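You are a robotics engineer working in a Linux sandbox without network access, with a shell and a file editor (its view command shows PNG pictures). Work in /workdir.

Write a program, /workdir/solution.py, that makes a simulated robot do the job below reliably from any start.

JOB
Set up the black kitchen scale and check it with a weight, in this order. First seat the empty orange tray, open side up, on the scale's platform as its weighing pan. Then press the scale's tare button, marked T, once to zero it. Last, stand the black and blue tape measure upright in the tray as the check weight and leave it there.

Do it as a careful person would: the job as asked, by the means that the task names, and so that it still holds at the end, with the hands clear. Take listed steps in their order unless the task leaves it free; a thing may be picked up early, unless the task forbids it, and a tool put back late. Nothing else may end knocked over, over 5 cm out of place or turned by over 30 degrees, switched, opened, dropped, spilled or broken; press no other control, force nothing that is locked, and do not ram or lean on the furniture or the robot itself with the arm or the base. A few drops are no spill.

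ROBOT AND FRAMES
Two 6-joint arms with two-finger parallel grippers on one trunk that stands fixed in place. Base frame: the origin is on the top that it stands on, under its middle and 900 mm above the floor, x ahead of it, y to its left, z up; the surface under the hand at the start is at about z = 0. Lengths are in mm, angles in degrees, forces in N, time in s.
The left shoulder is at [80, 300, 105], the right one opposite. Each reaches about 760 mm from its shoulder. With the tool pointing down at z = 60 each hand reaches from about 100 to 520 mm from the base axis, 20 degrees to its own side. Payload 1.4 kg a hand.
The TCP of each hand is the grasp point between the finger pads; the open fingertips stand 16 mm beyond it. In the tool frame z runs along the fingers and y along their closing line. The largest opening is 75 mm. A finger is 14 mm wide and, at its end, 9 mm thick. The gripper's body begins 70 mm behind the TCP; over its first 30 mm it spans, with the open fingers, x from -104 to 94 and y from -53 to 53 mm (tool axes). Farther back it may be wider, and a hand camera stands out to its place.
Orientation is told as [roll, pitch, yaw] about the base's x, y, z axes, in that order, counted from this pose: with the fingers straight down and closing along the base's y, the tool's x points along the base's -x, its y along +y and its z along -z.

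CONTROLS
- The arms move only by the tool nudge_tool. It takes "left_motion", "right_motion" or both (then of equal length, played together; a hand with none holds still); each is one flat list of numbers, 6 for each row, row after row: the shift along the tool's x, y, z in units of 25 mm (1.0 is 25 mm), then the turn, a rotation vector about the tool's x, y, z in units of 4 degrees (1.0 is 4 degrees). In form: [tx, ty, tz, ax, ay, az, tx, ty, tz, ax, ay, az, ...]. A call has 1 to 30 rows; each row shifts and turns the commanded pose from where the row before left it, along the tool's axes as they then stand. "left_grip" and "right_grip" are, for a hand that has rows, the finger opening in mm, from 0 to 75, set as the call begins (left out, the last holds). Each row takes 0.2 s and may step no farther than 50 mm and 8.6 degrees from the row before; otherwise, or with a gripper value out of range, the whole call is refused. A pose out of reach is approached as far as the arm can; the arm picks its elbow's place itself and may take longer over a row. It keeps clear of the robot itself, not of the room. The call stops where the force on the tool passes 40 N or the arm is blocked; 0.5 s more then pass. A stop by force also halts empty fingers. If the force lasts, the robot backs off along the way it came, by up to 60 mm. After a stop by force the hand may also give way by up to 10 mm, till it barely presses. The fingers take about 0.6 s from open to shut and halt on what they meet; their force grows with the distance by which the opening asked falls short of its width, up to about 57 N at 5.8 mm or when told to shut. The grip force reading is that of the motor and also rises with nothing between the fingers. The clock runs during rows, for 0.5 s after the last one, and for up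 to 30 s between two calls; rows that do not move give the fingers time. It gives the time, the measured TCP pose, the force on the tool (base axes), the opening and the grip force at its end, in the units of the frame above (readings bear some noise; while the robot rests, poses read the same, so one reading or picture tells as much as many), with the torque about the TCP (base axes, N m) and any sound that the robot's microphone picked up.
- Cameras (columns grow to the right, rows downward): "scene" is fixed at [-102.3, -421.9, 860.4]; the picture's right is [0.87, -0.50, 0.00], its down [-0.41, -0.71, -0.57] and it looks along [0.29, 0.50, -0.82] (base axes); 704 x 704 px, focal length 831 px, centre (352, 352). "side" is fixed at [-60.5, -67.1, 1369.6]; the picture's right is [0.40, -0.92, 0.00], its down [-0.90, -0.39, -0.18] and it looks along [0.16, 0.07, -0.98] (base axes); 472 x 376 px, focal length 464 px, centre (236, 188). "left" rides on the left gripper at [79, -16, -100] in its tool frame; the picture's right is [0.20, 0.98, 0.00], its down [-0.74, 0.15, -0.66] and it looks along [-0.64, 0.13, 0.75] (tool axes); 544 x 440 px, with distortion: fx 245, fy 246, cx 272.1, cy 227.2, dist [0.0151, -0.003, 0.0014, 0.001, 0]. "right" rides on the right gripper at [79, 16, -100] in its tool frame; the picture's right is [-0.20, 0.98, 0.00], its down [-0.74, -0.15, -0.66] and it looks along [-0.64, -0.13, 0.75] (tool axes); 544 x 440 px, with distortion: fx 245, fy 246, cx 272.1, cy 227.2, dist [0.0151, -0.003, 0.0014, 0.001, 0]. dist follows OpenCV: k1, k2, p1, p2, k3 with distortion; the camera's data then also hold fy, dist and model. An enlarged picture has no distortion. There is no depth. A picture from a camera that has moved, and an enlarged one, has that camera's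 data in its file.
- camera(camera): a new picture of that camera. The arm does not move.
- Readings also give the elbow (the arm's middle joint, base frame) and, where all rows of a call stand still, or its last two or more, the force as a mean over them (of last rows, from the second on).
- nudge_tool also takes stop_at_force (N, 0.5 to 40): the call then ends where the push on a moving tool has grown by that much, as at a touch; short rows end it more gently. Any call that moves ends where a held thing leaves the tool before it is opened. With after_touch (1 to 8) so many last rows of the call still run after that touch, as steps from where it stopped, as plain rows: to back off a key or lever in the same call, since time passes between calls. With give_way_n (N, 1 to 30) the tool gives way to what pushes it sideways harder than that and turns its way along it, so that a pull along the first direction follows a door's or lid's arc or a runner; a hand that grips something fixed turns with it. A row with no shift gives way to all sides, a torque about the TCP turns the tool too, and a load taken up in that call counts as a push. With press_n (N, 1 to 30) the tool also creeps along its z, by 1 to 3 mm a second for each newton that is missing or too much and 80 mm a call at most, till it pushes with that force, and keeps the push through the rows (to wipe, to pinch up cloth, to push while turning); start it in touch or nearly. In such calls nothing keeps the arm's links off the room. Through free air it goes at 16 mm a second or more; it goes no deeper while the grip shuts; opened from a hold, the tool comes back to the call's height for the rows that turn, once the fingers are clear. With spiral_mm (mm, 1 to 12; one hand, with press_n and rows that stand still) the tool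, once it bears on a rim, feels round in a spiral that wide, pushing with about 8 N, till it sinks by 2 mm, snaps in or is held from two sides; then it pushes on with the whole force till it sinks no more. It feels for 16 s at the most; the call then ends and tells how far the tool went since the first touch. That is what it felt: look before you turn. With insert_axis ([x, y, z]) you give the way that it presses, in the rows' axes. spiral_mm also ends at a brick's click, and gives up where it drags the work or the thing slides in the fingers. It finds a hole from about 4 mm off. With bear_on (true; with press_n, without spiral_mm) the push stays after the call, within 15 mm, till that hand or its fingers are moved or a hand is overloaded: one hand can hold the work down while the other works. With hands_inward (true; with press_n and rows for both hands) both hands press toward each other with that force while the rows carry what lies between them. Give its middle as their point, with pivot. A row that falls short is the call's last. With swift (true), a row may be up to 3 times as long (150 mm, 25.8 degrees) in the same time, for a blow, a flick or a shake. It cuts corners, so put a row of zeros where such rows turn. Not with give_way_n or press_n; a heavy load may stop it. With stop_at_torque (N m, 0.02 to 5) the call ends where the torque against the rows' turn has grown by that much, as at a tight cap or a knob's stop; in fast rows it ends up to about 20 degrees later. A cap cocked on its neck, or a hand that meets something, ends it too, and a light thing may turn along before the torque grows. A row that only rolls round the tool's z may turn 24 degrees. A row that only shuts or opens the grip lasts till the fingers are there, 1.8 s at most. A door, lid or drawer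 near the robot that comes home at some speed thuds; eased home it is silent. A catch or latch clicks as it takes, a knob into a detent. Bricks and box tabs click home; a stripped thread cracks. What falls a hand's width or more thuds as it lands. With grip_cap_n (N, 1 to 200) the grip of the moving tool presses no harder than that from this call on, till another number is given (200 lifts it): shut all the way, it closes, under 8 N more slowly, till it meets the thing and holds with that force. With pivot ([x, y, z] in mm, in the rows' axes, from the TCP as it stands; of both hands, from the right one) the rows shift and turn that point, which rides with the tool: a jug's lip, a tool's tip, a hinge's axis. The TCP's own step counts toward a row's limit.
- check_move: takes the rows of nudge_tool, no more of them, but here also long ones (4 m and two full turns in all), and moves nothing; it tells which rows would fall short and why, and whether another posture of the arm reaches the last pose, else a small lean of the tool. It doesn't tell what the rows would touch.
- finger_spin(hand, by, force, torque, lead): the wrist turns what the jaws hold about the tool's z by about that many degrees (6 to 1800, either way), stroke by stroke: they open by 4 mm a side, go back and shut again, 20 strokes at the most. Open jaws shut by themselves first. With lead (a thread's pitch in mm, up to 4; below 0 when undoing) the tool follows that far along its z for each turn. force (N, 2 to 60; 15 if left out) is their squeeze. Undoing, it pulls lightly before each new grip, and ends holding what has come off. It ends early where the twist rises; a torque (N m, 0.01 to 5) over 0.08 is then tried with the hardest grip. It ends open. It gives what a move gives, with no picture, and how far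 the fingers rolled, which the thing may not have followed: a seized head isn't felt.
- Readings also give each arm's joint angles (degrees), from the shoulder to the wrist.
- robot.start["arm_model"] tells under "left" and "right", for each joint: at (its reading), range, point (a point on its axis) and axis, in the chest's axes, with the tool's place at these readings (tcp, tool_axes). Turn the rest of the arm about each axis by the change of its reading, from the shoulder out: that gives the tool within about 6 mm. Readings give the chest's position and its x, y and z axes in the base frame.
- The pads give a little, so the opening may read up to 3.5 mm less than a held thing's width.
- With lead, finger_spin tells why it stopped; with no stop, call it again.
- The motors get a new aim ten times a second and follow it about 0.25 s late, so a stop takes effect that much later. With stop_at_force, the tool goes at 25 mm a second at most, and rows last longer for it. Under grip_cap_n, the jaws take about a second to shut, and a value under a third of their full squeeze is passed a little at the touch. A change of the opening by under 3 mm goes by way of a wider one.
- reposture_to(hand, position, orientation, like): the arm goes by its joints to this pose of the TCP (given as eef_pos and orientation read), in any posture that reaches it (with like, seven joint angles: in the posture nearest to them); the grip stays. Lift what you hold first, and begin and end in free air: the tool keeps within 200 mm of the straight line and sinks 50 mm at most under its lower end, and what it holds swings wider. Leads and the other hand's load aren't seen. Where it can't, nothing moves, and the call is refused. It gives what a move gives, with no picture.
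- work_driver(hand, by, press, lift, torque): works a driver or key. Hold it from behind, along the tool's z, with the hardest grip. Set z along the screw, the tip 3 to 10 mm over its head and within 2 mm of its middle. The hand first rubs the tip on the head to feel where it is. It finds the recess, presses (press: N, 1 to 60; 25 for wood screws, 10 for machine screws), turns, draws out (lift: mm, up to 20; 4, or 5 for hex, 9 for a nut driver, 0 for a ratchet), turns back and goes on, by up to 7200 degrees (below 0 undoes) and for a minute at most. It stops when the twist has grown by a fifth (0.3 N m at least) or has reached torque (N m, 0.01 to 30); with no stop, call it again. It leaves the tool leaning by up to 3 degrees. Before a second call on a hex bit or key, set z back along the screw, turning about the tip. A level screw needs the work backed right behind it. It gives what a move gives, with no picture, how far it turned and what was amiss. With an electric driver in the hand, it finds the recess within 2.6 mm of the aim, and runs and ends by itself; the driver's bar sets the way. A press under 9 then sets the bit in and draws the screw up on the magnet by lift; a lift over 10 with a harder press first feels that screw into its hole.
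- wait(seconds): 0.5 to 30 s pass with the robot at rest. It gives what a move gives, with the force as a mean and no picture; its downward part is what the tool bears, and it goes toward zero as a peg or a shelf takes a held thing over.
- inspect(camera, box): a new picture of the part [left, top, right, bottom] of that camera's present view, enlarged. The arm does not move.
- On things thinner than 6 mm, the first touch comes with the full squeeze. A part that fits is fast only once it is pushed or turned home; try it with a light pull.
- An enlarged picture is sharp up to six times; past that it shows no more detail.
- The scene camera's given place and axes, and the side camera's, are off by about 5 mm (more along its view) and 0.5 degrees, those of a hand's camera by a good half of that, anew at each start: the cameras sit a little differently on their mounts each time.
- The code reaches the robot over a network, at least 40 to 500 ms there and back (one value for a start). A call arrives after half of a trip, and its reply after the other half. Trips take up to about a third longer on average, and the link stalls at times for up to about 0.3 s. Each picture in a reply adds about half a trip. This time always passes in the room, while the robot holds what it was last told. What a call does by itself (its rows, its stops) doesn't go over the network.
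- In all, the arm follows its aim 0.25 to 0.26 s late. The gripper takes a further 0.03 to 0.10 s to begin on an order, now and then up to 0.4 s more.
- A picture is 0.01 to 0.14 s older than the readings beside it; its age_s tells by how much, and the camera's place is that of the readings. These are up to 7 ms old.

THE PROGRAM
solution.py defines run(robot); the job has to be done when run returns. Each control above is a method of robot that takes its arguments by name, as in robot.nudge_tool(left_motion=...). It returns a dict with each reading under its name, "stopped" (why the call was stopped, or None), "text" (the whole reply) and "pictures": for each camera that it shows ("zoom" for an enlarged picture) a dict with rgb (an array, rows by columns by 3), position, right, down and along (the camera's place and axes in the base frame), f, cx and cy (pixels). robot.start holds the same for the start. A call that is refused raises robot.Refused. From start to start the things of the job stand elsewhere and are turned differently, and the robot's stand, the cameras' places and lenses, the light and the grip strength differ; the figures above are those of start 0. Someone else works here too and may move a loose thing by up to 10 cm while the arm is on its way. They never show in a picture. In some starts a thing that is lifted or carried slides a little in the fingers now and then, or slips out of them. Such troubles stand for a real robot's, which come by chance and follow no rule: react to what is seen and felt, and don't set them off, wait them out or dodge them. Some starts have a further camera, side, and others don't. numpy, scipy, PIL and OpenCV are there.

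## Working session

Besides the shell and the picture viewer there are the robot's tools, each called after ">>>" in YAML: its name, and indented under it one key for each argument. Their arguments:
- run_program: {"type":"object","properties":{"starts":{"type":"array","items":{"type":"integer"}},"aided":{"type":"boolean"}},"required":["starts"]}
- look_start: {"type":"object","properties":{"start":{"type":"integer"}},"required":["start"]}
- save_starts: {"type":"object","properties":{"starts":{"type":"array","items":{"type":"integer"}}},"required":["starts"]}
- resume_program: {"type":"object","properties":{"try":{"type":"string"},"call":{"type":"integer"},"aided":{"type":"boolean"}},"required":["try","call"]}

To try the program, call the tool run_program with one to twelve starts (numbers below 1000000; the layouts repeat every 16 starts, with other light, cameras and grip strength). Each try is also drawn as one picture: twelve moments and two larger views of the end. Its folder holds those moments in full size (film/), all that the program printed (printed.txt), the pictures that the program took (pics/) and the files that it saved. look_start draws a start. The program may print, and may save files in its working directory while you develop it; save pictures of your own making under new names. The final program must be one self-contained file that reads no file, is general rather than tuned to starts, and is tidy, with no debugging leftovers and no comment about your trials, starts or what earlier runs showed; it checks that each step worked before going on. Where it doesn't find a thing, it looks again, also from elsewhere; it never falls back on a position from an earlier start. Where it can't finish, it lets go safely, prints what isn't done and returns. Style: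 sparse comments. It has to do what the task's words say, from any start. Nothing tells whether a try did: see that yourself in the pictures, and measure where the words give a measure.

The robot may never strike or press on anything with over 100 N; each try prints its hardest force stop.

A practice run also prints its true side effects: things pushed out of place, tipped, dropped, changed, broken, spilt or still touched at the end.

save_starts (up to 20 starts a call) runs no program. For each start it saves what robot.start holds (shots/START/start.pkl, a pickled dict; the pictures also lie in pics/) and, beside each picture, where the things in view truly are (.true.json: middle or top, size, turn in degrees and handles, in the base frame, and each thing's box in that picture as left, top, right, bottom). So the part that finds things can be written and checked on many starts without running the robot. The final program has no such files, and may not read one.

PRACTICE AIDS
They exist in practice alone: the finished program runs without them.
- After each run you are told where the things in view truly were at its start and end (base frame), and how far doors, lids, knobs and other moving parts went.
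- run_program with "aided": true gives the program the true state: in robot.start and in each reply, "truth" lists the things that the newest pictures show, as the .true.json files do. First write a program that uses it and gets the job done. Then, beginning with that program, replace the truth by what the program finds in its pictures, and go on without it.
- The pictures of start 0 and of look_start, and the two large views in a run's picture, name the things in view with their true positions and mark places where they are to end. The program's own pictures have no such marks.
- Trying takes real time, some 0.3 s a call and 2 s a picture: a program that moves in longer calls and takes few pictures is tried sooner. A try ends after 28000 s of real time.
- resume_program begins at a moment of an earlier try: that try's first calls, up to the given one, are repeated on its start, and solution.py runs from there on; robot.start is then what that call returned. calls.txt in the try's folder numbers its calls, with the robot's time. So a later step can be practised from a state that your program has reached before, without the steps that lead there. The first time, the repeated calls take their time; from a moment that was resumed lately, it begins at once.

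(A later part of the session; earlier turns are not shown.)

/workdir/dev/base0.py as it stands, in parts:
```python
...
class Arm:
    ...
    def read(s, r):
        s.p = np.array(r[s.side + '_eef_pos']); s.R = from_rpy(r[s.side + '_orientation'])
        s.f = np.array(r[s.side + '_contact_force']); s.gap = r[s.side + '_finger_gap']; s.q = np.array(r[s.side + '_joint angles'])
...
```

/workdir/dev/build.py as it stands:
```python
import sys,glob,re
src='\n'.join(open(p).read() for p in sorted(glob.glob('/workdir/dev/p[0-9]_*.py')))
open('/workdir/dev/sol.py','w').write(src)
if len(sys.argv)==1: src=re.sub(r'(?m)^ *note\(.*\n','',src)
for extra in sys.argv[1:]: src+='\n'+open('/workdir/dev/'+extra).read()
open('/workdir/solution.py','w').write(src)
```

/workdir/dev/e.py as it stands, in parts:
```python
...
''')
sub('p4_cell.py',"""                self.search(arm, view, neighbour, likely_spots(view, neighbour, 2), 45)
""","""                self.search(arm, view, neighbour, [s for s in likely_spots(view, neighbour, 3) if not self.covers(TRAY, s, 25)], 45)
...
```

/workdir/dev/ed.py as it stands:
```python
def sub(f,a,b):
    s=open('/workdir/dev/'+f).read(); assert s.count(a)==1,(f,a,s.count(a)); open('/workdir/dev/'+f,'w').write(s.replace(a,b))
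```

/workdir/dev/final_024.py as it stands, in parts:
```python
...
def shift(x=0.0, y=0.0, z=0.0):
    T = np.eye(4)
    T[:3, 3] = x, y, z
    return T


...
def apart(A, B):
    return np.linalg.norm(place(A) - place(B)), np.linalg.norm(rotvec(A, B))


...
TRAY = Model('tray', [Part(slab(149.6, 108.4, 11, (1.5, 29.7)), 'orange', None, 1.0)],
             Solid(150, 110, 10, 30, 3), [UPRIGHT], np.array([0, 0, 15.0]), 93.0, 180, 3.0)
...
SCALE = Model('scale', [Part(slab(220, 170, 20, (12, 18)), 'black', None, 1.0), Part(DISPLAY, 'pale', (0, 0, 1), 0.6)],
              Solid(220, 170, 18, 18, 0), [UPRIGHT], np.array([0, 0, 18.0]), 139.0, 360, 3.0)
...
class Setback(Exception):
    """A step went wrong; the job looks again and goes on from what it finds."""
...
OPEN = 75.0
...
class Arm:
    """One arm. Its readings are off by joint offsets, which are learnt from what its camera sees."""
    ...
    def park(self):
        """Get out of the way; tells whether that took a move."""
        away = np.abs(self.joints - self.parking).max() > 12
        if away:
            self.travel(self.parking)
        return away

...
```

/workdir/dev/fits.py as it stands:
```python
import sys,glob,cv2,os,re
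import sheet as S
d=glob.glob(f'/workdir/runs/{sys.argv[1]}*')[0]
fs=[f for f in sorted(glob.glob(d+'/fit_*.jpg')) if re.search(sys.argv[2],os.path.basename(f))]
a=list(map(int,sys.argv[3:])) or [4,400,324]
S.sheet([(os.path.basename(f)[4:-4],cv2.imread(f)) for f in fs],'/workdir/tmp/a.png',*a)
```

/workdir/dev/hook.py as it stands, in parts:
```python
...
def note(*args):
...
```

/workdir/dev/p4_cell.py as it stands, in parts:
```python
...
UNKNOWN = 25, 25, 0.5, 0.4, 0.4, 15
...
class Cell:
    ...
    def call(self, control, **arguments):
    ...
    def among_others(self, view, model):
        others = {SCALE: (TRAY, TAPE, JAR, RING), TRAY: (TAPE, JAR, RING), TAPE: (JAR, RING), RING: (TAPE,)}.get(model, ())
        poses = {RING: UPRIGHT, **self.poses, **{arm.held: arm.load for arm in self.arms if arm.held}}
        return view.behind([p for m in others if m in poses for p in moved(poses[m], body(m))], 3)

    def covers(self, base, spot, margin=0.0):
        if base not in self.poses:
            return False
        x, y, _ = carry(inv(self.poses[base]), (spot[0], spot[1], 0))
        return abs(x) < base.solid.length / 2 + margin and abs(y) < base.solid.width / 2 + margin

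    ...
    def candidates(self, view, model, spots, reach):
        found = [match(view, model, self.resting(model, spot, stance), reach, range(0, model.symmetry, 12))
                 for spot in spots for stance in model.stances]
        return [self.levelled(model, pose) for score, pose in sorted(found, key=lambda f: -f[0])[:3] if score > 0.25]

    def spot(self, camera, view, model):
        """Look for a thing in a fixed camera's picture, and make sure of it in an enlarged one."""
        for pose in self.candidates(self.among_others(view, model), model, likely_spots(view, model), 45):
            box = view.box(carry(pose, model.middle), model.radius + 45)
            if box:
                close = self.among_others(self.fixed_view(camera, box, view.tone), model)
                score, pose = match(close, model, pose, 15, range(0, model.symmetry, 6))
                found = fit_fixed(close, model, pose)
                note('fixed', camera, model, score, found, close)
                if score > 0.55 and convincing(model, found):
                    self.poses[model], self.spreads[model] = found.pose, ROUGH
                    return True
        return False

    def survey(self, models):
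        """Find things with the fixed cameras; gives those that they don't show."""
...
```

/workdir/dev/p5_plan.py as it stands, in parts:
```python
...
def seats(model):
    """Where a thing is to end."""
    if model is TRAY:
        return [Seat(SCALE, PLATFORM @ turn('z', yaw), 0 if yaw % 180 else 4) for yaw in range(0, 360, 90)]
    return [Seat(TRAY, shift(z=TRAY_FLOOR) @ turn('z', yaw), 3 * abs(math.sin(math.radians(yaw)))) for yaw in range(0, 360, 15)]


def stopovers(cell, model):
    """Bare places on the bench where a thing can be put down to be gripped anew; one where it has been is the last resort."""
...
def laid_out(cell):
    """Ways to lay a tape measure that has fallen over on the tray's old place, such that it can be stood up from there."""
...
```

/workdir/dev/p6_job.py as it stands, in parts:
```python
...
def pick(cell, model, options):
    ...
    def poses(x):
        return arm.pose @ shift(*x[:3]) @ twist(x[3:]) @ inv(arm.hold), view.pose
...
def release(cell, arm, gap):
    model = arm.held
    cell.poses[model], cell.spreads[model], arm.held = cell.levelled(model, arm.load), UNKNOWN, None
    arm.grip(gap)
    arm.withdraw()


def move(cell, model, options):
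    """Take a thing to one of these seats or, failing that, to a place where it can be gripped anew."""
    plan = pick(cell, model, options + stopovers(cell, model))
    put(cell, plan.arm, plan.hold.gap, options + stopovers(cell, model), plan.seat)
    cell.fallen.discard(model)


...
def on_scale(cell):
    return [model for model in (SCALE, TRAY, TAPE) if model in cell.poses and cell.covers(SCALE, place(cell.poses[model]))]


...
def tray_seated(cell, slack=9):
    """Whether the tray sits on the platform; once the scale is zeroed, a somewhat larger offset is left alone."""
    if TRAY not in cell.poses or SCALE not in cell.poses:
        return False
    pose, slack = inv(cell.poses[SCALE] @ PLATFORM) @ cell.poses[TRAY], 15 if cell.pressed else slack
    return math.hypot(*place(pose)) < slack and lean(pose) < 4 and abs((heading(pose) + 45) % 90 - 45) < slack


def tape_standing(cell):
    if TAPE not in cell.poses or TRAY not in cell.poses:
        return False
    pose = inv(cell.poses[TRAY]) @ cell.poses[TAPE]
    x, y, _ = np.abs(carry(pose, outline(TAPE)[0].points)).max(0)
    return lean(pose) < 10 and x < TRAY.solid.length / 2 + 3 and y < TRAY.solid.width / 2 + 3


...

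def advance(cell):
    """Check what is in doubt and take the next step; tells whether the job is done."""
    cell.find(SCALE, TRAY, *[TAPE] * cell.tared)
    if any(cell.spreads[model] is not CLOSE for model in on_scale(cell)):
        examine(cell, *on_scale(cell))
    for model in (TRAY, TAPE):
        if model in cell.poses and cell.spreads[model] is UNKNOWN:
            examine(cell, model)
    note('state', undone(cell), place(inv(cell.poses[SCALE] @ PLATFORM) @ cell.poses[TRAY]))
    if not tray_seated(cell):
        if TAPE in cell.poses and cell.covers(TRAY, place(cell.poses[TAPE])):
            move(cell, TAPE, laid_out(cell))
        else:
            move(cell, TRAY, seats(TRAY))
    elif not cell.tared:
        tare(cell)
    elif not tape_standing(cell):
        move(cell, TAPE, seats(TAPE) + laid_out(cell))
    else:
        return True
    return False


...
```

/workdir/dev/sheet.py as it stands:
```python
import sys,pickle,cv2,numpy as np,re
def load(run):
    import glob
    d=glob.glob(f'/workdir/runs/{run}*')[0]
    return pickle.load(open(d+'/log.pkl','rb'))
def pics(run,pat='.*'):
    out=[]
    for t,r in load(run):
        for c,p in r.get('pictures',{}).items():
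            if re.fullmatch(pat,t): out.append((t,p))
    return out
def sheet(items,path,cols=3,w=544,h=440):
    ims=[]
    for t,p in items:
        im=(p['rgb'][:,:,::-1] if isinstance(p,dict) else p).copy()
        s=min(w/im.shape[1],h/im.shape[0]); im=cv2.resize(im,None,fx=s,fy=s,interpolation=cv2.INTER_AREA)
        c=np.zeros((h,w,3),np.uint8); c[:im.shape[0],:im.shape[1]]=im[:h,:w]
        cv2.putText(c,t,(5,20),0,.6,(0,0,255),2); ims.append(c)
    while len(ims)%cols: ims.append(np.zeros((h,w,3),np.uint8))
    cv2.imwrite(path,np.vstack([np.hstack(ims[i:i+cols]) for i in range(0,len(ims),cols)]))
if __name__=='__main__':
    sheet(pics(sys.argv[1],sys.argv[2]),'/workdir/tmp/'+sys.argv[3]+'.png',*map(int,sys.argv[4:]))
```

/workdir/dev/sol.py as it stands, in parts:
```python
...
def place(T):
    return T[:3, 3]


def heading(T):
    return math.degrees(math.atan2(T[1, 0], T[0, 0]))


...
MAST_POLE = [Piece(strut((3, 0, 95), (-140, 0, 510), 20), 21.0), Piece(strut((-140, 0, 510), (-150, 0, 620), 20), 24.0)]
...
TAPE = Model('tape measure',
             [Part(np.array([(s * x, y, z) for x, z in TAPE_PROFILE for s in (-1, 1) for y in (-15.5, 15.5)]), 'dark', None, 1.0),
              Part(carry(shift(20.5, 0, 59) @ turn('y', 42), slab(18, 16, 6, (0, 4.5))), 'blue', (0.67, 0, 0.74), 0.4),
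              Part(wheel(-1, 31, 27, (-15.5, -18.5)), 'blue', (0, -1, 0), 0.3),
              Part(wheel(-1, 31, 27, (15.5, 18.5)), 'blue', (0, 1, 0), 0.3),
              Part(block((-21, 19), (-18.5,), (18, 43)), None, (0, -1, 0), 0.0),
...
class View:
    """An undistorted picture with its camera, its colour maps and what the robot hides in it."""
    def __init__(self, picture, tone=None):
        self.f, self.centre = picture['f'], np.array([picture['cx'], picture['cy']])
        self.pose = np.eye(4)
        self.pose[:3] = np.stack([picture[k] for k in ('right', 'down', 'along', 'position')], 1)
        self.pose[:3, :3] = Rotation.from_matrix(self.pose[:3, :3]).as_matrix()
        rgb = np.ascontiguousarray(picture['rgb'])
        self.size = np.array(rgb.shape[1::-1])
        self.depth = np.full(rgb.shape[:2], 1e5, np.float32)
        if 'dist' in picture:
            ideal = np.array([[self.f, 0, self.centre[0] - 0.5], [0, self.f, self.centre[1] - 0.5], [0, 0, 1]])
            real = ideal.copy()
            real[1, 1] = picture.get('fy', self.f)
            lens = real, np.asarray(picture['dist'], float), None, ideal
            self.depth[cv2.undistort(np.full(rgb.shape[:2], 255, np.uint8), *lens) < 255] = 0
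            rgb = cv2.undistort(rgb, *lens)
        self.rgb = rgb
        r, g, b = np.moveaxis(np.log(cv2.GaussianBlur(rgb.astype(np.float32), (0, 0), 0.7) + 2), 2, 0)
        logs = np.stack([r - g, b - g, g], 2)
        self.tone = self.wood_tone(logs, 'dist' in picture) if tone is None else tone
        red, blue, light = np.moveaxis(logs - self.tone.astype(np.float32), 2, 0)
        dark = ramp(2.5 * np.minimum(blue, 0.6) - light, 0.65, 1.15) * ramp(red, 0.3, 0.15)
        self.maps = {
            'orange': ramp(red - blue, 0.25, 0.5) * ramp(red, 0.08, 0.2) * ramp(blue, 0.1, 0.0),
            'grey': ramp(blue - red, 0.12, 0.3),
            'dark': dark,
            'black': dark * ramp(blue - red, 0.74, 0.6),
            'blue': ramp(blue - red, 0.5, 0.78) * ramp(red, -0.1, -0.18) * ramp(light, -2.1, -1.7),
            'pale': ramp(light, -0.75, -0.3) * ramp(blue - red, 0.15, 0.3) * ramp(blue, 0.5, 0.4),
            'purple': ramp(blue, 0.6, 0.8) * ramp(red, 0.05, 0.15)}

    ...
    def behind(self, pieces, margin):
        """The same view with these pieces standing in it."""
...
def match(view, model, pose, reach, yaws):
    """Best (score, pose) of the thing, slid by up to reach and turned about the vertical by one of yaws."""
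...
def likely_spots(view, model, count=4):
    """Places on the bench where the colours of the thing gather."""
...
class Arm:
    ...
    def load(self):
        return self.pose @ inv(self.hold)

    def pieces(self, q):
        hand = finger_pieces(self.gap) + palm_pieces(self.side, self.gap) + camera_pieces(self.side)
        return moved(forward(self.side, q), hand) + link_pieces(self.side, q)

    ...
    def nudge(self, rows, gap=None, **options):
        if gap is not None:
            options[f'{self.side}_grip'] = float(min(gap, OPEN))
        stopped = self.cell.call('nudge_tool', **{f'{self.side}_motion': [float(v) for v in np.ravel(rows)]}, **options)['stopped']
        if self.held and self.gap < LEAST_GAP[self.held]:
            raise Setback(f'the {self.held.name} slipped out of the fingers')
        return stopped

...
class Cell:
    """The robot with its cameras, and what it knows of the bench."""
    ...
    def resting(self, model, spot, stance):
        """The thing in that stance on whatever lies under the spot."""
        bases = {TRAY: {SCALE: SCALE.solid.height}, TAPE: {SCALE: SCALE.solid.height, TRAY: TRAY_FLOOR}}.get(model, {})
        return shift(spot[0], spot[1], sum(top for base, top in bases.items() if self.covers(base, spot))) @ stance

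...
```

```bash
cd /workdir/dev; grep "tape\|ring" ../runs/025_start208/notes.txt | grep -v " true " | sed -e 's/  */ /g' | cut -c1-120 | awk 'NR<=9 || NR>=32' | head -30; python3 fits.py 025_start208 'fit_0(09|10|11|12|13|14)_.*(tape|ring)'
```

```text
[4] ring scene ring 0 sup 0.94 len 88/0 at [-4.4 -3.3 0. ] yaw 2.2 lean 0.0
[9] fixed scene tape measure 0.58 sup 0.00 len 0/0 at [25.5 19. 0. ] yaw 114.0 lean 0.0
[10] fixed scene tape measure 0.66 sup 0.43 len 29/47 at [ 77.1 -137.7 -0. ] yaw 103.5 lean 0.0
[11] fixed scene tape measure 0.45 sup 0.32 len 52/23 at [309.9 -90.2 -0. ] yaw -144.7 lean 0.0
[12] ring side ring 0 sup 0.94 len 177/0 at [-1.5 0.2 0. ] yaw -5.4 lean 0.0
[15] state ['the tray is not seated on the platform', 'the scale is not zeroed', 'the tape measure does not stand in the
[17] bearing left ring 0.00 sup 0.00 len 0/0 at [0. 0. 0.] yaw 0.0 lean 0.0
[20] bearing left ring 0.00 sup 0.00 len 0/0 at [0. 0. 0.] yaw 0.0 lean 0.0
[38] state ['the scale is not zeroed', 'the tape measure does not stand in the tray'] [3.1 3.1 0. ]
[70] search right tape measure 6.36 sup 0.09 len 34/0 at [ 755.4 -713.9 3.2] yaw -1.6 lean 17.6
[70] search right tape measure 0.22 sup 0.10 len 20/0 at [ 641.8 -283.9 0.7] yaw -4.4 lean 2.5
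[71] ring scene ring 0 sup 0.31 len 15/0 at [-17.9 19. -0. ] yaw -0.8 lean 0.0
[72] fixed scene tape measure 0.43 sup 0.38 len 89/0 at [ 448.5 -290.1 0. ] yaw 3.0 lean 0.0
[73] fixed scene tape measure 0.38 sup 0.31 len 141/0 at [ 448.8 -307.1 17. ] yaw 179.2 lean 90.0
[74] fixed scene tape measure 0.43 sup 0.49 len 33/0 at [ 402.8 -197.6 -0. ] yaw 96.7 lean 0.0
[76] fixed side tape measure 0.46 sup 0.00 len 0/0 at [25. 17.5 0. ] yaw -54.0 lean 0.0
[80] search left tape measure 0.87 sup 0.84 len 131/184 at [ 60.5 -130.3 0. ] yaw 46.9 lean 0.1
[85] bearing right ring 0.47 sup 1.00 len 166/0 at [ 0. -0. 0.] yaw 0.0 lean 0.0
[85] hand right tape measure 0.19 sup 0.84 len 180/0 at [ 59.4 -125. 0. ] yaw 48.8 lean 0.0
[85] state ['the tape measure does not stand in the tray'] [4.1 3.8 0.1]
[85] plan left tape measure 34.60 25.00 hold [ 0. 0. 42.] yaw 180 tilt 25 gap 68.0 seat [0. 0. 3.] 75 0
[91] bearing left ring 2.73 sup 0.95 len 84/0 at [-0. -0. 0.1] yaw 0.0 lean 0.0
[91] hand left tape measure 3.35 sup 0.91 len 206/58 at [ 59.2 -124.8 0.1] yaw 48.2 lean 0.1
[94] bearing left ring 1.97 sup 0.95 len 71/0 at [-0. -0. 0.1] yaw 0.0 lean 0.0
[94] hand left tape measure 0.71 sup 0.92 len 211/58 at [ 58.2 -124.8 0. ] yaw 48.0 lean 0.1
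[112] hand left tape measure 0.40 sup 0.90 len 155/58 at [505.5 66.4 21. ] yaw 172.0 lean 0.0
```

```bash
cd /workdir; python3 - <<'E'
import cv2,numpy as np,pickle
f=cv2.imread('runs/024_start201/film.png')
t=[f[200:400,60:260],f[200:400,380:580],f[200:400,700:900]]
t=[cv2.resize(a[50:160,100:200],None,fx=4,fy=4,interpolation=cv2.INTER_CUBIC) for a in t]
L=pickle.load(open('runs/025_start208/log.pkl','rb'))
ims=[]
for n,k,r in L[1:14]:
    if n=='camera' and k['camera'] in('scene','side'):
        im=r['pictures'][k['camera']]['rgb'][:,:,::-1]; ims.append(cv2.resize(im,(600,int(600*im.shape[0]/im.shape[1]))))
ims=[np.pad(i,((0,600-i.shape[0]),(0,0),(0,0))) for i in ims]
cv2.imwrite('tmp/a.png',np.vstack([np.hstack(t),np.hstack(ims[:2])]))
E
```

```text
(no output)
```

View /workdir/tmp/a.png

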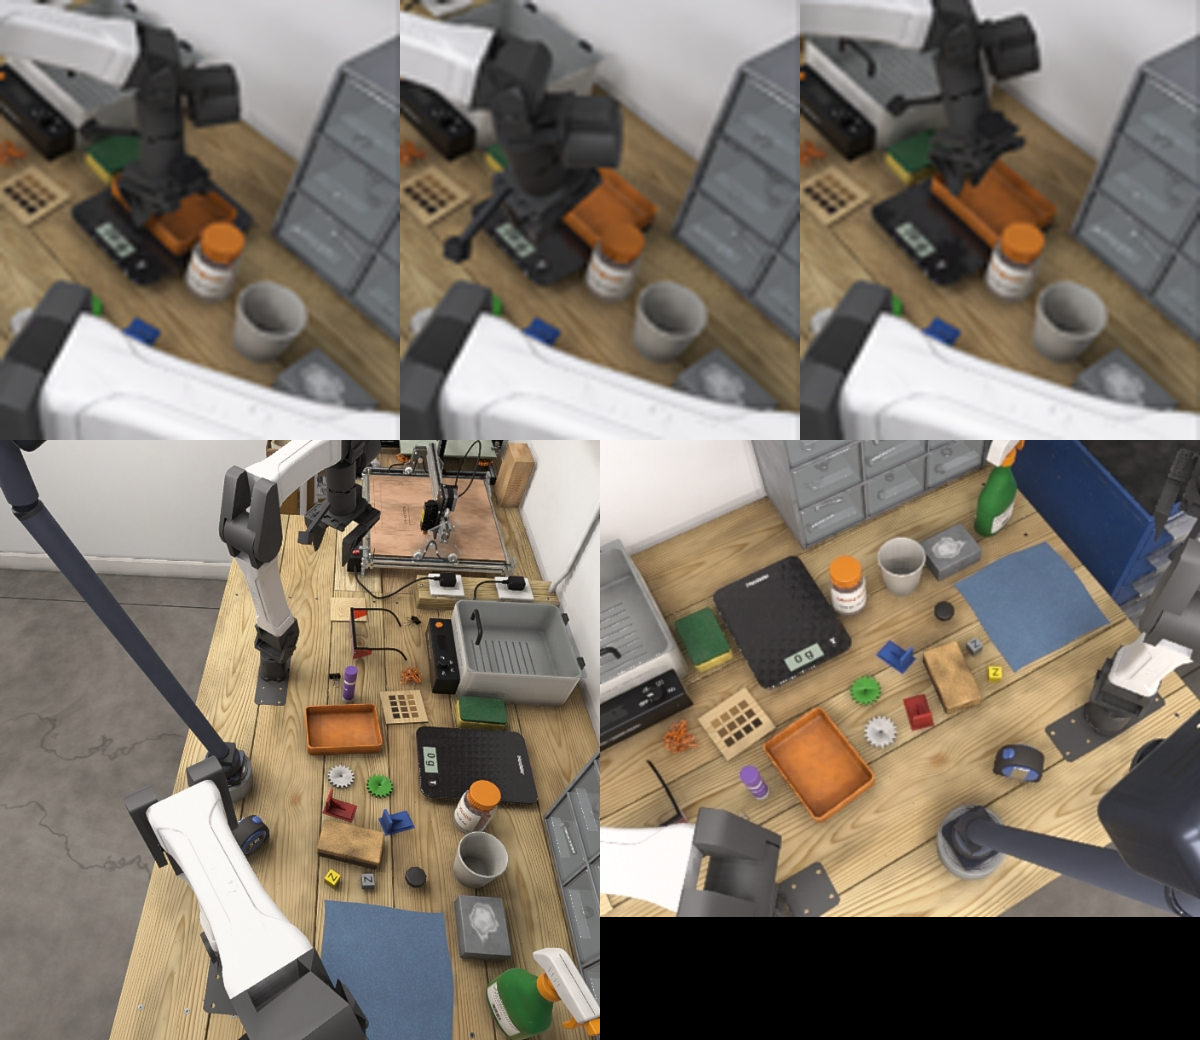

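```bash
cd /workdir/dev; cat > t_s.py <<'E'
import pickle,sys,numpy as np,cv2
exec(open('/workdir/dev/sol.py').read().replace('note(','_n('))
def _n(*a): pass
L=pickle.load(open('/workdir/runs/025_start208/log.pkl','rb'))
class R: start=L[0][2]; Refused=Exception
cell=Cell(R)
i=next(i for i,(n,k,r) in enumerate(L) if n=='camera' and k['camera']=='side')
print(i,[ (n,k if n!='nudge_tool' else '') for n,k,r in L[i:i+3]])
cell.readings=L[2][2]
p=L[i][2]['pictures']['side']
print(p['position'],p['f'],p['rgb'].shape)
v=View(p).behind(MAST_POLE+[q for a in cell.arms for q in a.pieces(a.joints)],4)
print(v.tone)
sp=likely_spots(v,TAPE,8); print(sp)
im=v.rgb[:,:,::-1].copy()
cs,_=cv2.findContours((v.depth<1e4).astype(np.uint8),cv2.RETR_LIST,cv2.CHAIN_APPROX_NONE); cv2.drawContours(im,cs,-1,(255,0,255),1)
m=np.dstack([v.maps['blue'],v.maps['dark'],0*v.maps['dark']])*255
cv2.imwrite('/workdir/tmp/a.png',np.hstack([im,m.astype(np.uint8)]))
for s in sp[:4]+[np.array([60,-126.])]:
    print(s,[(round(float(sc),2),place(ps).round(),round(heading(ps))) for sc,ps in [match(v,TAPE,cell.resting(TAPE,s,st),45,range(0,360,12)) for st in TAPE.stances]])
E
python3 t_s.py
```

```text
11 [('camera', {'camera': 'side'}), ('nudge_tool', ''), ('nudge_tool', '')]
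[-114.   186.8  982.4] 516.5 (376, 472, 3)
[ 0.15552926 -0.3001852   5.149449  ]
[array([-2., 10.]), array([ -54., -386.]), array([ -78., -214.]), array([ -54., -310.]), array([  58., -126.]), array([ 178., -462.]), array([ 466., -630.]), array([ 394., -630.])]
[-2. 10.] [(0.59, array([-24.,   1.,   0.]), -108), (0.56, array([-14.,  -4.,  17.]), 96), (0.53, array([-14.,  -2.,  17.]), -84)]
[ -54. -386.] [(0.63, array([ -24., -414.,    0.]), -72), (0.5, array([ -52., -391.,   17.]), 12), (0.5, array([ -52., -389.,   17.]), -168)]
[ -78. -214.] [(0.38, array([ -62., -220.,    0.]), -72), (0.39, array([ -71., -250.,   17.]), -168), (0.41, array([ -76., -250.,   17.]), 0)]
[ -54. -310.] [(0.41, array([ -36., -296.,    0.]), -72), (0.3, array([ -75., -308.,   17.]), 84), (0.3, array([ -53., -337.,   17.]), -12)]
[  60. -126.] [(0.85, array([  60., -126.,    0.]), 48), (0.48, array([  81., -146.,   17.]), -132), (0.42, array([ 59., -96.,  17.]), 180)]
```

View /workdir/tmp/a.png

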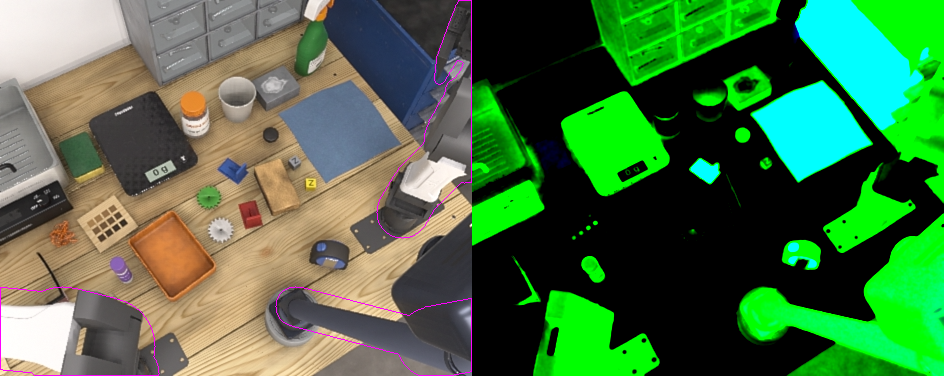

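```bash
cd /workdir/dev; cp -r p[0-9]_*.py old/ 2>/dev/null; mkdir -p old/v024; cp p[0-9]_*.py old/v024/; python3 - <<'E'
from ed import sub
import re
sub('p4_cell.py','''        for pose in self.candidates(self.among_others(view, model), model, likely_spots(view, model), 45):
''','''        whole = self.among_others(view, model)
        for pose in self.candidates(whole, model, likely_spots(whole, model, 6), 45):
''')
for f in ('p4_cell.py','p6_job.py'):
    s=open(f).read().replace('.fallen','.askew'); open(f,'w').write(s)
sub('p4_cell.py','''        self.failed_grips, self.askew = [], set()
        self.pressed, self.clicked, self.tared = False, False, False
''','''        self.failed_grips, self.askew, self.dropped = [], set(), set()
        self.pressed, self.clicked, self.tared, self.looked_back = False, False, False, False
''')
sub('p6_job.py','''    plan = pick(cell, model, options + stopovers(cell, model))
''','''    cell.dropped.discard(model)
    plan = pick(cell, model, options + stopovers(cell, model))
''')
sub('p6_job.py','''            cell.askew |= {arm.held} & {TRAY}
''','''            cell.dropped.add(arm.held)
            cell.askew |= cell.dropped & {TRAY}
''')
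sub('p6_job.py','''def advance(cell):''','''def look_back(cell):
    """With the arms out of the way, tell whether the fixed cameras show the work as it was left."""
    for arm in cell.arms:
        arm.park()
    left, cell.looked_back = dict(cell.poses), True
    if cell.survey((TRAY, TAPE)) or any(apart(left[model], cell.poses[model])[0] > 22 for model in (TRAY, TAPE)):
        cell.spreads[TRAY] = cell.spreads[TAPE] = UNKNOWN
        return False
    cell.poses = left
    return True


def advance(cell):''')
sub('p6_job.py','''    if not tray_seated(cell):
        if TAPE in cell.poses and cell.covers(TRAY, place(cell.poses[TAPE])):
            move(cell, TAPE, laid_out(cell))
        else:
            move(cell, TRAY, seats(TRAY))
    elif not cell.tared:
        tare(cell)
    elif not tape_standing(cell):
        move(cell, TAPE, seats(TAPE) + laid_out(cell))
    else:
        return True
''','''    if not tray_seated(cell) or TRAY in cell.dropped:
        if TAPE in cell.poses and cell.covers(TRAY, place(cell.poses[TAPE])):
            move(cell, TAPE, laid_out(cell))
        else:
            # The zero is read again afterwards, unless the tape measure weighs on the scale.
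            cell.tared = cell.tared and TAPE in on_scale(cell)
            move(cell, TRAY, seats(TRAY))
    elif not cell.tared:
        tare(cell)
    elif not tape_standing(cell) or TAPE in cell.dropped:
        move(cell, TAPE, seats(TAPE) + laid_out(cell))
    else:
        return cell.looked_back or look_back(cell)
''')
E
cat > exp6.py <<'E'

import os
_EXP = {}
def _mode(cell):
    if 'mode' not in _EXP:
        _EXP['mode'] = dict(m.split(':') for m in open('/workdir/tmp/modes.txt').read().split()).get(os.getcwd().split('start')[-1], '')
        note('MODE', _EXP['mode'])
    return _EXP['mode']
def _once(cell, m):
    if m in _mode(cell) and m not in _EXP:
        _EXP[m] = 1
        return True
_lower = Arm.lower
def _lower2(self, T):
    on = self.cell.covers(SCALE, place(self.load))
    if on and (self.held is TAPE and _once(self.cell, 'H') or self.held is TRAY and _once(self.cell, 'I')):
        note('DROP', place(self.load))
        self.cell.call('nudge_tool', **{f'{self.side}_motion': [0.0] * 12, f'{self.side}_grip': self.gap + 20.0})
        raise Setback('let go')
    return _lower(self, T)
Arm.lower = _lower2
_free = free_hands
def free_hands(cell):
    for arm in cell.arms:
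        if arm.held and arm.gap > (15 if arm.held is TRAY else 42):
            cell.dropped.add(arm.held); cell.askew |= cell.dropped & {TRAY}
            release(cell, arm, OPEN if arm.held is TAPE else 32)
    _free(cell)
_tare = tare
def tare(cell):
    _tare(cell)
    if _once(cell, 'K'): cell.dropped.add(TRAY); note('DROP reseat after tare')
_look_back = look_back
def look_back(cell):
    if _once(cell, 'J'):
        for m in (TRAY, TAPE): cell.poses[m] = shift(30, 30) @ cell.poses[m]
        note('DROP corrupt before look back')
    r = _look_back(cell); note('LOOKBACK', r)
    return r
E
echo "212:H 213:I 214:J 215:K" > ../tmp/modes.txt; python3 build.py hook.py exp6.py; grep -n "askew\|dropped" p4_cell.py p5_plan.py p6_job.py | cut -c1-170
```

```text
p4_cell.py:22:        self.failed_grips, self.askew, self.dropped = [], set(), set()
p4_cell.py:101:        if model not in self.askew and model not in NEIGHBOURS:
p4_cell.py:106:        """Measure a thing in a hand's picture near where it was last seen; one that has fallen may rest askew."""
p4_cell.py:108:        if model not in self.askew:
p4_cell.py:112:        if found.surprise > 25 and model not in self.askew:
p4_cell.py:121:        """Look for a thing in a hand's picture in any stance, also resting askew on something."""
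p4_cell.py:124:        for spread in [UNKNOWN] * (model not in self.askew) + [ASKEW] * (model in (TRAY, TAPE)):
p4_cell.py:130:                        self.askew.add(model)
p5_plan.py:167:                askew = abs((yaw - aslant - heading(cell.poses[model]) + 180) % 360 - 180) if model is SCALE else abs(q[5])
p5_plan.py:168:                score = min(room.clearance(q, OPEN), 40) + 20 - 0.3 * tilt - 0.2 * askew - effort
p6_job.py:102:    cell.dropped.discard(model)
p6_job.py:105:    cell.askew.discard(model)
p6_job.py:188:            cell.dropped.add(arm.held)
p6_job.py:189:            cell.askew |= cell.dropped & {TRAY}
p6_job.py:217:    if not tray_seated(cell) or TRAY in cell.dropped:
p6_job.py:226:    elif not tape_standing(cell) or TAPE in cell.dropped:
```

>>> run_program:
  starts: [212,213,214,215,208]
  aided: true

```text
start 212: the program ran to its end; ended at 186 s after 93 calls; force stops 0; side effects: none; picture: runs/026_start212/film.png
truly, at the start (base frame, mm): printed tray middle [190.0, 109.0, 15.0], turned 0.0 degrees; kitchen scale pan top [448.0, 70.0, 18.0], turned -90.0 degrees; kitchen scale tare button middle [344.0, 15.0, 19.0], slid to -0.0 (shut 0.0, open 2.0); tape measure middle [26.0, -139.0, 33.0], turned -18.0 degrees; dryer heat dial middle [382.0, 300.0, 57.0], turned to 0.0 degrees (shut 0.0, open 180.0); printed block middle [400.0, -250.0, 18.0], turned -90.0 degrees; printed cup middle [400.0, -150.0, 38.0], turned -90.0 degrees; failed print middle [320.0, 303.0, 9.0], turned -90.0 degrees; printed knob middle [300.0, -175.0, 13.0], turned 132.0 degrees; glass cleaner bottle middle [430.0, -370.0, 112.0], turned 110.0 degrees; dryer lid middle [533.0, 360.0, 98.0], turned to -0.0 degrees (shut 0.0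, open 100.0); dryer start button middle [385.0, 430.0, 53.0], slid to -0.0 (shut 0.0, open 2.0); spool dryer middle [509.0, 360.0, 46.0], turned -90.0 degrees; sponge middle [460.0, 198.0, 16.0]; lid middle [410.0, -50.0, 94.0], turned -90.0 degrees; scorched coaster middle [300.0, 215.0, 3.0], turned -82.0 degrees
truly, at the end (base frame, mm): printed tray middle [447.0, 75.0, 33.0], turned -90.0 degrees; kitchen scale pan top [448.0, 70.0, 18.0], turned -90.0 degrees; kitchen scale tare button middle [344.0, 15.0, 19.0], slid to -0.0 (shut 0.0, open 2.0); tape measure middle [448.0, 74.0, 55.0], turned 15.0 degrees; pair of laser goggles middle [249.0, 414.0, 25.0], turned -86.0 degrees; plywood coaster middle [175.0, 530.0, 3.0], turned -87.0 degrees; engraver mains cord middle [272.0, 611.0, 21.0]; cleaning cloth middle [248.0, -322.0, 1.0]; clip lever middle [337.0, 499.0, 10.0], turned to -0.0 degrees (shut 0.0, open 35.0); binder clip middle [334.0, 497.0, 5.0], turned -60.0 degrees; dryer start button middle [385.0, 430.0, 53.0], slid to -0.0 (shut 0.0, open 2.0); clip lever middle [151.0, 287.0, 10.0], turned to -0.0 degrees (shut 0.0, open 35.0); glue stick cap middle [180.0, 230.0, 79.0], turned -90.0 degrees; binder clip middle [151.0, 284.0, 5.0], turned 10.0 degrees; glass cleaner bottle middle [430.0, -370.0, 112.0], turned 110.0 degrees; glue stick middle [180.0, 230.0, 39.0], turned -90.0 degrees
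truly, parts that move: kitchen scale tare button slides from 0 (shut) to 2 (open) mm: -0 at the start, -0 to -0 on the way, -0 at the end; dryer heat dial turns from 0 (shut) to 180 (open) degrees: 0 at the start, 0 to 0 on the way, 0 at the end; dryer lid turns from 0 (shut) to 100 (open) degrees: -0 at the start, -0 to -0 on the way, -0 at the end; dryer start button slides from 0 (shut) to 2 (open) mm: -0 at the start, -0 to -0 on the way, -0 at the end; clip lever turns from 0 (shut) to 35 (open) degrees: -0 at the start, -0 to -0 on the way, -0 at the end; clip lever turns from 0 (shut) to 35 (open) degrees: -0 at the start, -0 to -0 on the way, -0 at the end; engraver power switch turns from -12 (shut) to 12 (open) degrees: -12 at the start, -12 to -12 on the way, -12 at the end; clip lever turns from 0 (shut) to 35 (open) degrees: -0 at the start, -0 to -0 on the way, -0 at the end
Setback: let go.
Done.

start 213: the program ran to its end; ended at 177 s after 93 calls; force stops 0; side effects: none; picture: runs/026_start213/film.png
truly, at the start (base frame, mm): printed tray middle [240.0, 109.0, 15.0], turned 0.0 degrees; kitchen scale pan top [498.0, 70.0, 18.0], turned -90.0 degrees; kitchen scale tare button middle [394.0, 15.0, 19.0], slid to -0.0 (shut 0.0, open 2.0); tape measure middle [72.0, -76.0, 33.0], turned -18.0 degrees; dryer heat dial middle [432.0, 300.0, 57.0], turned to 0.0 degrees (shut 0.0, open 180.0); failed print middle [370.0, 303.0, 9.0], turned -90.0 degrees; printed knob middle [350.0, -175.0, 13.0], turned 132.0 degrees; printed block middle [450.0, -250.0, 18.0], turned -90.0 degrees; printed cup middle [450.0, -150.0, 38.0], turned -90.0 degrees; dryer start button middle [435.0, 430.0, 53.0], slid to -0.0 (shut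 0.0, open 2.0); scorched coaster middle [350.0, 215.0, 3.0], turned -82.0 degrees; glass cleaner bottle middle [480.0, -370.0, 112.0], turned 110.0 degrees; printed cube middle [270.0, -185.0, 10.0], turned 95.0 degrees; spool dryer middle [559.0, 360.0, 46.0], turned -90.0 degrees; sponge middle [510.0, 198.0, 16.0]; cleaning cloth middle [298.0, -322.0, 1.0]
truly, at the end (base frame, mm): printed tray middle [498.0, 70.0, 33.0], turned -90.0 degrees; kitchen scale pan top [498.0, 70.0, 18.0], turned -90.0 degrees; kitchen scale tare button middle [394.0, 15.0, 19.0], slid to -0.0 (shut 0.0, open 2.0); tape measure middle [500.0, 69.0, 55.0], turned -15.0 degrees; pair of laser goggles middle [299.0, 414.0, 25.0], turned -86.0 degrees; plywood coaster middle [225.0, 530.0, 3.0], turned -87.0 degrees; cleaning cloth middle [298.0, -322.0, 1.0]; clip lever middle [201.0, 287.0, 10.0], turned to -0.0 degrees (shut 0.0, open 35.0); binder clip middle [201.0, 284.0, 5.0], turned 10.0 degrees; engraver mains cord middle [322.0, 611.0, 21.0]; glue stick cap middle [230.0, 230.0, 79.0], turned -90.0 degrees; engraver power switch middle [237.0, 705.0, 52.0], turned to -12.0 degrees (shut -12.0, open 12.0); clip lever middle [387.0, 499.0, 10.0], turned to -0.0 degrees (shut 0.0, open 35.0); binder clip middle [384.0, 497.0, 5.0], turned -60.0 degrees; glue stick middle [230.0, 230.0, 39.0], turned -90.0 degrees; dryer start button middle [435.0, 430.0, 53.0], slid to -0.0 (shut 0.0, open 2.0)
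truly, parts that move: kitchen scale tare button slides from 0 (shut) to 2 (open) mm: -0 at the start, -0 to -0 on the way, -0 at the end; dryer heat dial turns from 0 (shut) to 180 (open) degrees: 0 at the start, 0 to 0 on the way, 0 at the end; dryer start button slides from 0 (shut) to 2 (open) mm: -0 at the start, -0 to -0 on the way, -0 at the end; glass cleaner bottle trigger turns from 0 (shut) to 20 (open) degrees: -0 at the start, -0 to -0 on the way, -0 at the end; clip lever turns from 0 (shut) to 35 (open) degrees: -0 at the start, -0 to -0 on the way, -0 at the end; engraver power switch turns from -12 (shut) to 12 (open) degrees: -12 at the start, -12 to -12 on the way, -12 at the end; clip lever turns from 0 (shut) to 35 (open) degrees: -0 at the start, -0 to -0 on the way, -0 at the end; clip lever turns from 0 (shut) to 35 (open) degrees: -0 at the start, -0 to -0 on the way, -0 at the end
Setback: let go.
Done.

start 214: the program ran to its end; ended at 171 s after 76 calls; force stops 0; side effects: none; picture: runs/026_start214/film.png
truly, at the start (base frame, mm): printed tray middle [240.0, 109.0, 15.0], turned 0.0 degrees; kitchen scale pan top [498.0, 70.0, 18.0], turned -90.0 degrees; kitchen scale tare button middle [394.0, 15.0, 19.0], slid to -0.0 (shut 0.0, open 2.0); tape measure middle [71.0, -109.0, 33.0], turned -177.0 degrees; dryer heat dial middle [432.0, 300.0, 57.0], turned to 0.0 degrees (shut 0.0, open 180.0); failed print middle [370.0, 303.0, 9.0], turned -90.0 degrees; printed knob middle [350.0, -175.0, 13.0], turned 132.0 degrees; printed block middle [450.0, -250.0, 18.0], turned -90.0 degrees; printed cup middle [450.0, -150.0, 38.0], turned -90.0 degrees; dryer start button middle [435.0, 430.0, 53.0],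 slid to -0.0 (shut 0.0, open 2.0); scorched coaster middle [350.0, 215.0, 3.0], turned -82.0 degrees; printed cube middle [270.0, -185.0, 10.0], turned 95.0 degrees; glass cleaner bottle middle [480.0, -370.0, 112.0], turned 110.0 degrees; lid middle [460.0, -50.0, 94.0], turned -90.0 degrees; glue stick cap middle [230.0, 230.0, 79.0], turned -90.0 degrees; cleaning cloth middle [298.0, -322.0, 1.0]
truly, at the end (base frame, mm): printed tray middle [497.0, 73.0, 33.0], turned -90.0 degrees; kitchen scale pan top [498.0, 70.0, 18.0], turned -90.0 degrees; kitchen scale tare button middle [394.0, 15.0, 19.0], slid to -0.0 (shut 0.0, open 2.0); tape measure middle [504.0, 74.0, 55.0], turned -16.0 degrees; pair of laser goggles middle [299.0, 414.0, 25.0], turned -86.0 degrees; plywood coaster middle [225.0, 530.0, 3.0], turned -87.0 degrees; engraver mains cord middle [322.0, 611.0, 21.0]; clip lever middle [201.0, 287.0, 10.0], turned to -0.0 degrees (shut 0.0, open 35.0); binder clip middle [201.0, 284.0, 5.0], turned 10.0 degrees; cleaning cloth middle [298.0, -322.0, 1.0]; glue stick cap middle [230.0, 230.0, 79.0], turned -90.0 degrees; clip lever middle [387.0, 499.0, 10.0], turned to -0.0 degrees (shut 0.0, open 35.0); binder clip middle [384.0, 497.0, 5.0], turned -60.0 degrees; glue stick middle [230.0, 230.0, 39.0], turned -90.0 degrees; dryer start button middle [435.0, 430.0, 53.0], slid to -0.0 (shut 0.0, open 2.0); failed print middle [370.0, 303.0, 9.0], turned -90.0 degrees
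truly, parts that move: kitchen scale tare button slides from 0 (shut) to 2 (open) mm: -0 at the start, -0 to -0 on the way, -0 at the end; dryer heat dial turns from 0 (shut) to 180 (open) degrees: 0 at the start, 0 to 0 on the way, 0 at the end; dryer start button slides from 0 (shut) to 2 (open) mm: -0 at the start, -0 to -0 on the way, -0 at the end; glass cleaner bottle trigger turns from 0 (shut) to 20 (open) degrees: -0 at the start, -0 to -0 on the way, -0 at the end; clip lever turns from 0 (shut) to 35 (open) degrees: -0 at the start, -0 to -0 on the way, -0 at the end; engraver power switch turns from -12 (shut) to 12 (open) degrees: -12 at the start, -12 to -12 on the way, -12 at the end; clip lever turns from 0 (shut) to 35 (open) degrees: -0 at the start, -0 to -0 on the way, -0 at the end; clip lever turns from 0 (shut) to 35 (open) degrees: -0 at the start, -0 to -0 on the way, -0 at the end
Done.

start 215: the program ran to its end; ended at 258 s after 114 calls; force stops 0; side effects: none; picture: runs/026_start215/film.png
truly, at the start (base frame, mm): printed tray middle [212.0, -369.0, 15.0], turned -177.0 degrees; kitchen scale pan top [498.0, -430.0, 18.0], turned -90.0 degrees; kitchen scale tare button middle [394.0, -485.0, 19.0], slid to -0.0 (shut 0.0, open 2.0); tape measure middle [-10.0, -550.0, 33.0], turned 166.0 degrees; engraver start button middle [238.0, 270.0, 53.0], slid to -0.0 (shut 0.0, open 2.0); printed bracket middle [220.0, -545.0, 20.0], turned -16.0 degrees; laser head middle [441.0, 265.0, 147.0], slid to -0.0 (shut 0.0, open 310.0); engraver power switch middle [237.0, 205.0, 52.0], turned to -12.0 degrees (shut -12.0, open 12.0); printed gear middle [220.0, -475.0, 4.0], turned -90.0 degrees; sanding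 block middle [240.0, -620.0, 15.0], turned -10.0 degrees; printed cube middle [210.0, -685.0, 10.0], turned 58.0 degrees; printed gear middle [295.0, -490.0, 4.0], turned -53.0 degrees; printed bracket middle [325.0, -565.0, 20.0], turned 21.0 degrees; engraver gantry middle [452.0, 436.0, 117.0], slid to -0.0 (shut -80.0, open 110.0); printed cube middle [270.0, -685.0, 10.0], turned 95.0 degrees; engraver mains cord middle [322.0, 111.0, 21.0]
truly, at the end (base frame, mm): printed tray middle [497.0, -429.0, 33.0], turned 90.0 degrees; kitchen scale pan top [498.0, -430.0, 18.0], turned -90.0 degrees; kitchen scale tare button middle [394.0, -485.0, 19.0], slid to -0.0 (shut 0.0, open 2.0); tape measure middle [496.0, -426.0, 55.0], turned -14.0 degrees; printed gear middle [220.0, -475.0, 4.0], turned -90.0 degrees; printed bracket middle [220.0, -545.0, 20.0], turned -16.0 degrees; printed gear middle [295.0, -490.0, 4.0], turned -53.0 degrees; glue stick cap middle [230.0, -270.0, 79.0], turned -90.0 degrees; sanding block middle [240.0, -620.0, 15.0], turned -10.0 degrees; engraver start button middle [238.0, 270.0, 53.0], slid to -0.0 (shut 0.0, open 2.0); printed bracket middle [325.0, -565.0, 20.0], turned 21.0 degrees; engraver gantry middle [452.0, 436.0, 117.0], slid to -0.0 (shut -80.0, open 110.0); printed cube middle [210.0, -685.0, 10.0], turned 58.0 degrees; printed cube middle [270.0, -685.0, 10.0], turned 95.0 degrees; engraver power switch middle [237.0, 205.0, 52.0], turned to -12.0 degrees (shut -12.0, open 12.0); lid middle [460.0, -550.0, 94.0], turned -90.0 degrees
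truly, parts that move: kitchen scale tare button slides from 0 (shut) to 2 (open) mm: -0 at the start, -0 to -0 on the way, -0 at the end; engraver start button slides from 0 (shut) to 2 (open) mm: -0 at the start, -0 to -0 on the way, -0 at the end; laser head slides from 0 (shut) to 310 (open) mm: -0 at the start, -0 to -0 on the way, -0 at the end; engraver power switch turns from -12 (shut) to 12 (open) degrees: -12 at the start, -12 to -12 on the way, -12 at the end; engraver gantry slides from -80 (shut) to 110 (open) mm: -0 at the start, -0 to -0 on the way, -0 at the end; dryer heat dial turns from 0 (shut) to 180 (open) degrees: 0 at the start, 0 to 0 on the way, 0 at the end; clip lever turns from 0 (shut) to 35 (open) degrees: -0 at the start, -0 to -0 on the way, -0 at the end; middle left small parts cabinet drawer slides from 0 (shut) to 125 (open) mm: 0 at the start, 0 to 0 on the way, 0 at the end
Setback: the tape measure slipped out of the fingers.
Done.

start 208: the program ran to its end; ended at 195 s after 77 calls; force stops 0; side effects: none; picture: runs/026_start208/film.png
truly, at the start (base frame, mm): printed tray middle [219.0, 134.0, 15.0], turned 7.0 degrees; kitchen scale pan top [498.0, 70.0, 18.0], turned -90.0 degrees; kitchen scale tare button middle [394.0, 15.0, 19.0], slid to -0.0 (shut 0.0, open 2.0); tape measure middle [60.0, -126.0, 33.0], turned 47.0 degrees; dryer heat dial middle [432.0, 300.0, 57.0], turned to 0.0 degrees (shut 0.0, open 180.0); failed print middle [370.0, 303.0, 9.0], turned -90.0 degrees; printed knob middle [350.0, -175.0, 13.0], turned 132.0 degrees; printed block middle [450.0, -250.0, 18.0], turned -90.0 degrees; printed cup middle [450.0, -150.0, 38.0], turned -90.0 degrees; scorched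 coaster middle [350.0, 215.0, 3.0], turned -82.0 degrees; dryer start button middle [435.0, 430.0, 53.0], slid to -0.0 (shut 0.0, open 2.0); printed cube middle [270.0, -185.0, 10.0], turned 95.0 degrees; glass cleaner bottle middle [480.0, -370.0, 112.0], turned 110.0 degrees; sponge middle [510.0, 198.0, 16.0]; spool dryer middle [559.0, 360.0, 46.0], turned -90.0 degrees; glue stick cap middle [230.0, 230.0, 79.0], turned -90.0 degrees
truly, at the end (base frame, mm): printed tray middle [501.0, 73.0, 33.0], turned -90.0 degrees; kitchen scale pan top [498.0, 70.0, 18.0], turned -90.0 degrees; kitchen scale tare button middle [394.0, 15.0, 19.0], slid to -0.0 (shut 0.0, open 2.0); tape measure middle [506.0, 75.0, 55.0], turned 166.0 degrees; pair of laser goggles middle [299.0, 414.0, 25.0], turned -86.0 degrees; plywood coaster middle [225.0, 530.0, 3.0], turned -87.0 degrees; clip lever middle [201.0, 287.0, 10.0], turned to -0.0 degrees (shut 0.0, open 35.0); binder clip middle [201.0, 284.0, 5.0], turned 10.0 degrees; glue stick cap middle [230.0, 230.0, 79.0], turned -90.0 degrees; cleaning cloth middle [298.0, -322.0, 1.0]; engraver mains cord middle [322.0, 611.0, 21.0]; engraver power switch middle [237.0, 705.0, 52.0], turned to -12.0 degrees (shut -12.0, open 12.0); clip lever middle [387.0, 499.0, 10.0], turned to -0.0 degrees (shut 0.0, open 35.0); glue stick middle [230.0, 230.0, 39.0], turned -90.0 degrees; binder clip middle [384.0, 497.0, 5.0], turned -60.0 degrees; dryer start button middle [435.0, 430.0, 53.0], slid to -0.0 (shut 0.0, open 2.0)
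truly, parts that move: kitchen scale tare button slides from 0 (shut) to 2 (open) mm: -0 at the start, -0 to -0 on the way, -0 at the end; dryer heat dial turns from 0 (shut) to 180 (open) degrees: 0 at the start, 0 to 0 on the way, 0 at the end; dryer start button slides from 0 (shut) to 2 (open) mm: -0 at the start, -0 to -0 on the way, -0 at the end; glass cleaner bottle trigger turns from 0 (shut) to 20 (open) degrees: -0 at the start, -0 to -0 on the way, -0 at the end; clip lever turns from 0 (shut) to 35 (open) degrees: -0 at the start, -0 to -0 on the way, -0 at the end; clip lever turns from 0 (shut) to 35 (open) degrees: -0 at the start, -0 to -0 on the way, -0 at the end; engraver power switch turns from -12 (shut) to 12 (open) degrees: -12 at the start, -12 to -12 on the way, -12 at the end; clip lever turns from 0 (shut) to 35 (open) degrees: -0 at the start, -0 to -0 on the way, -0 at the end
Done.
```

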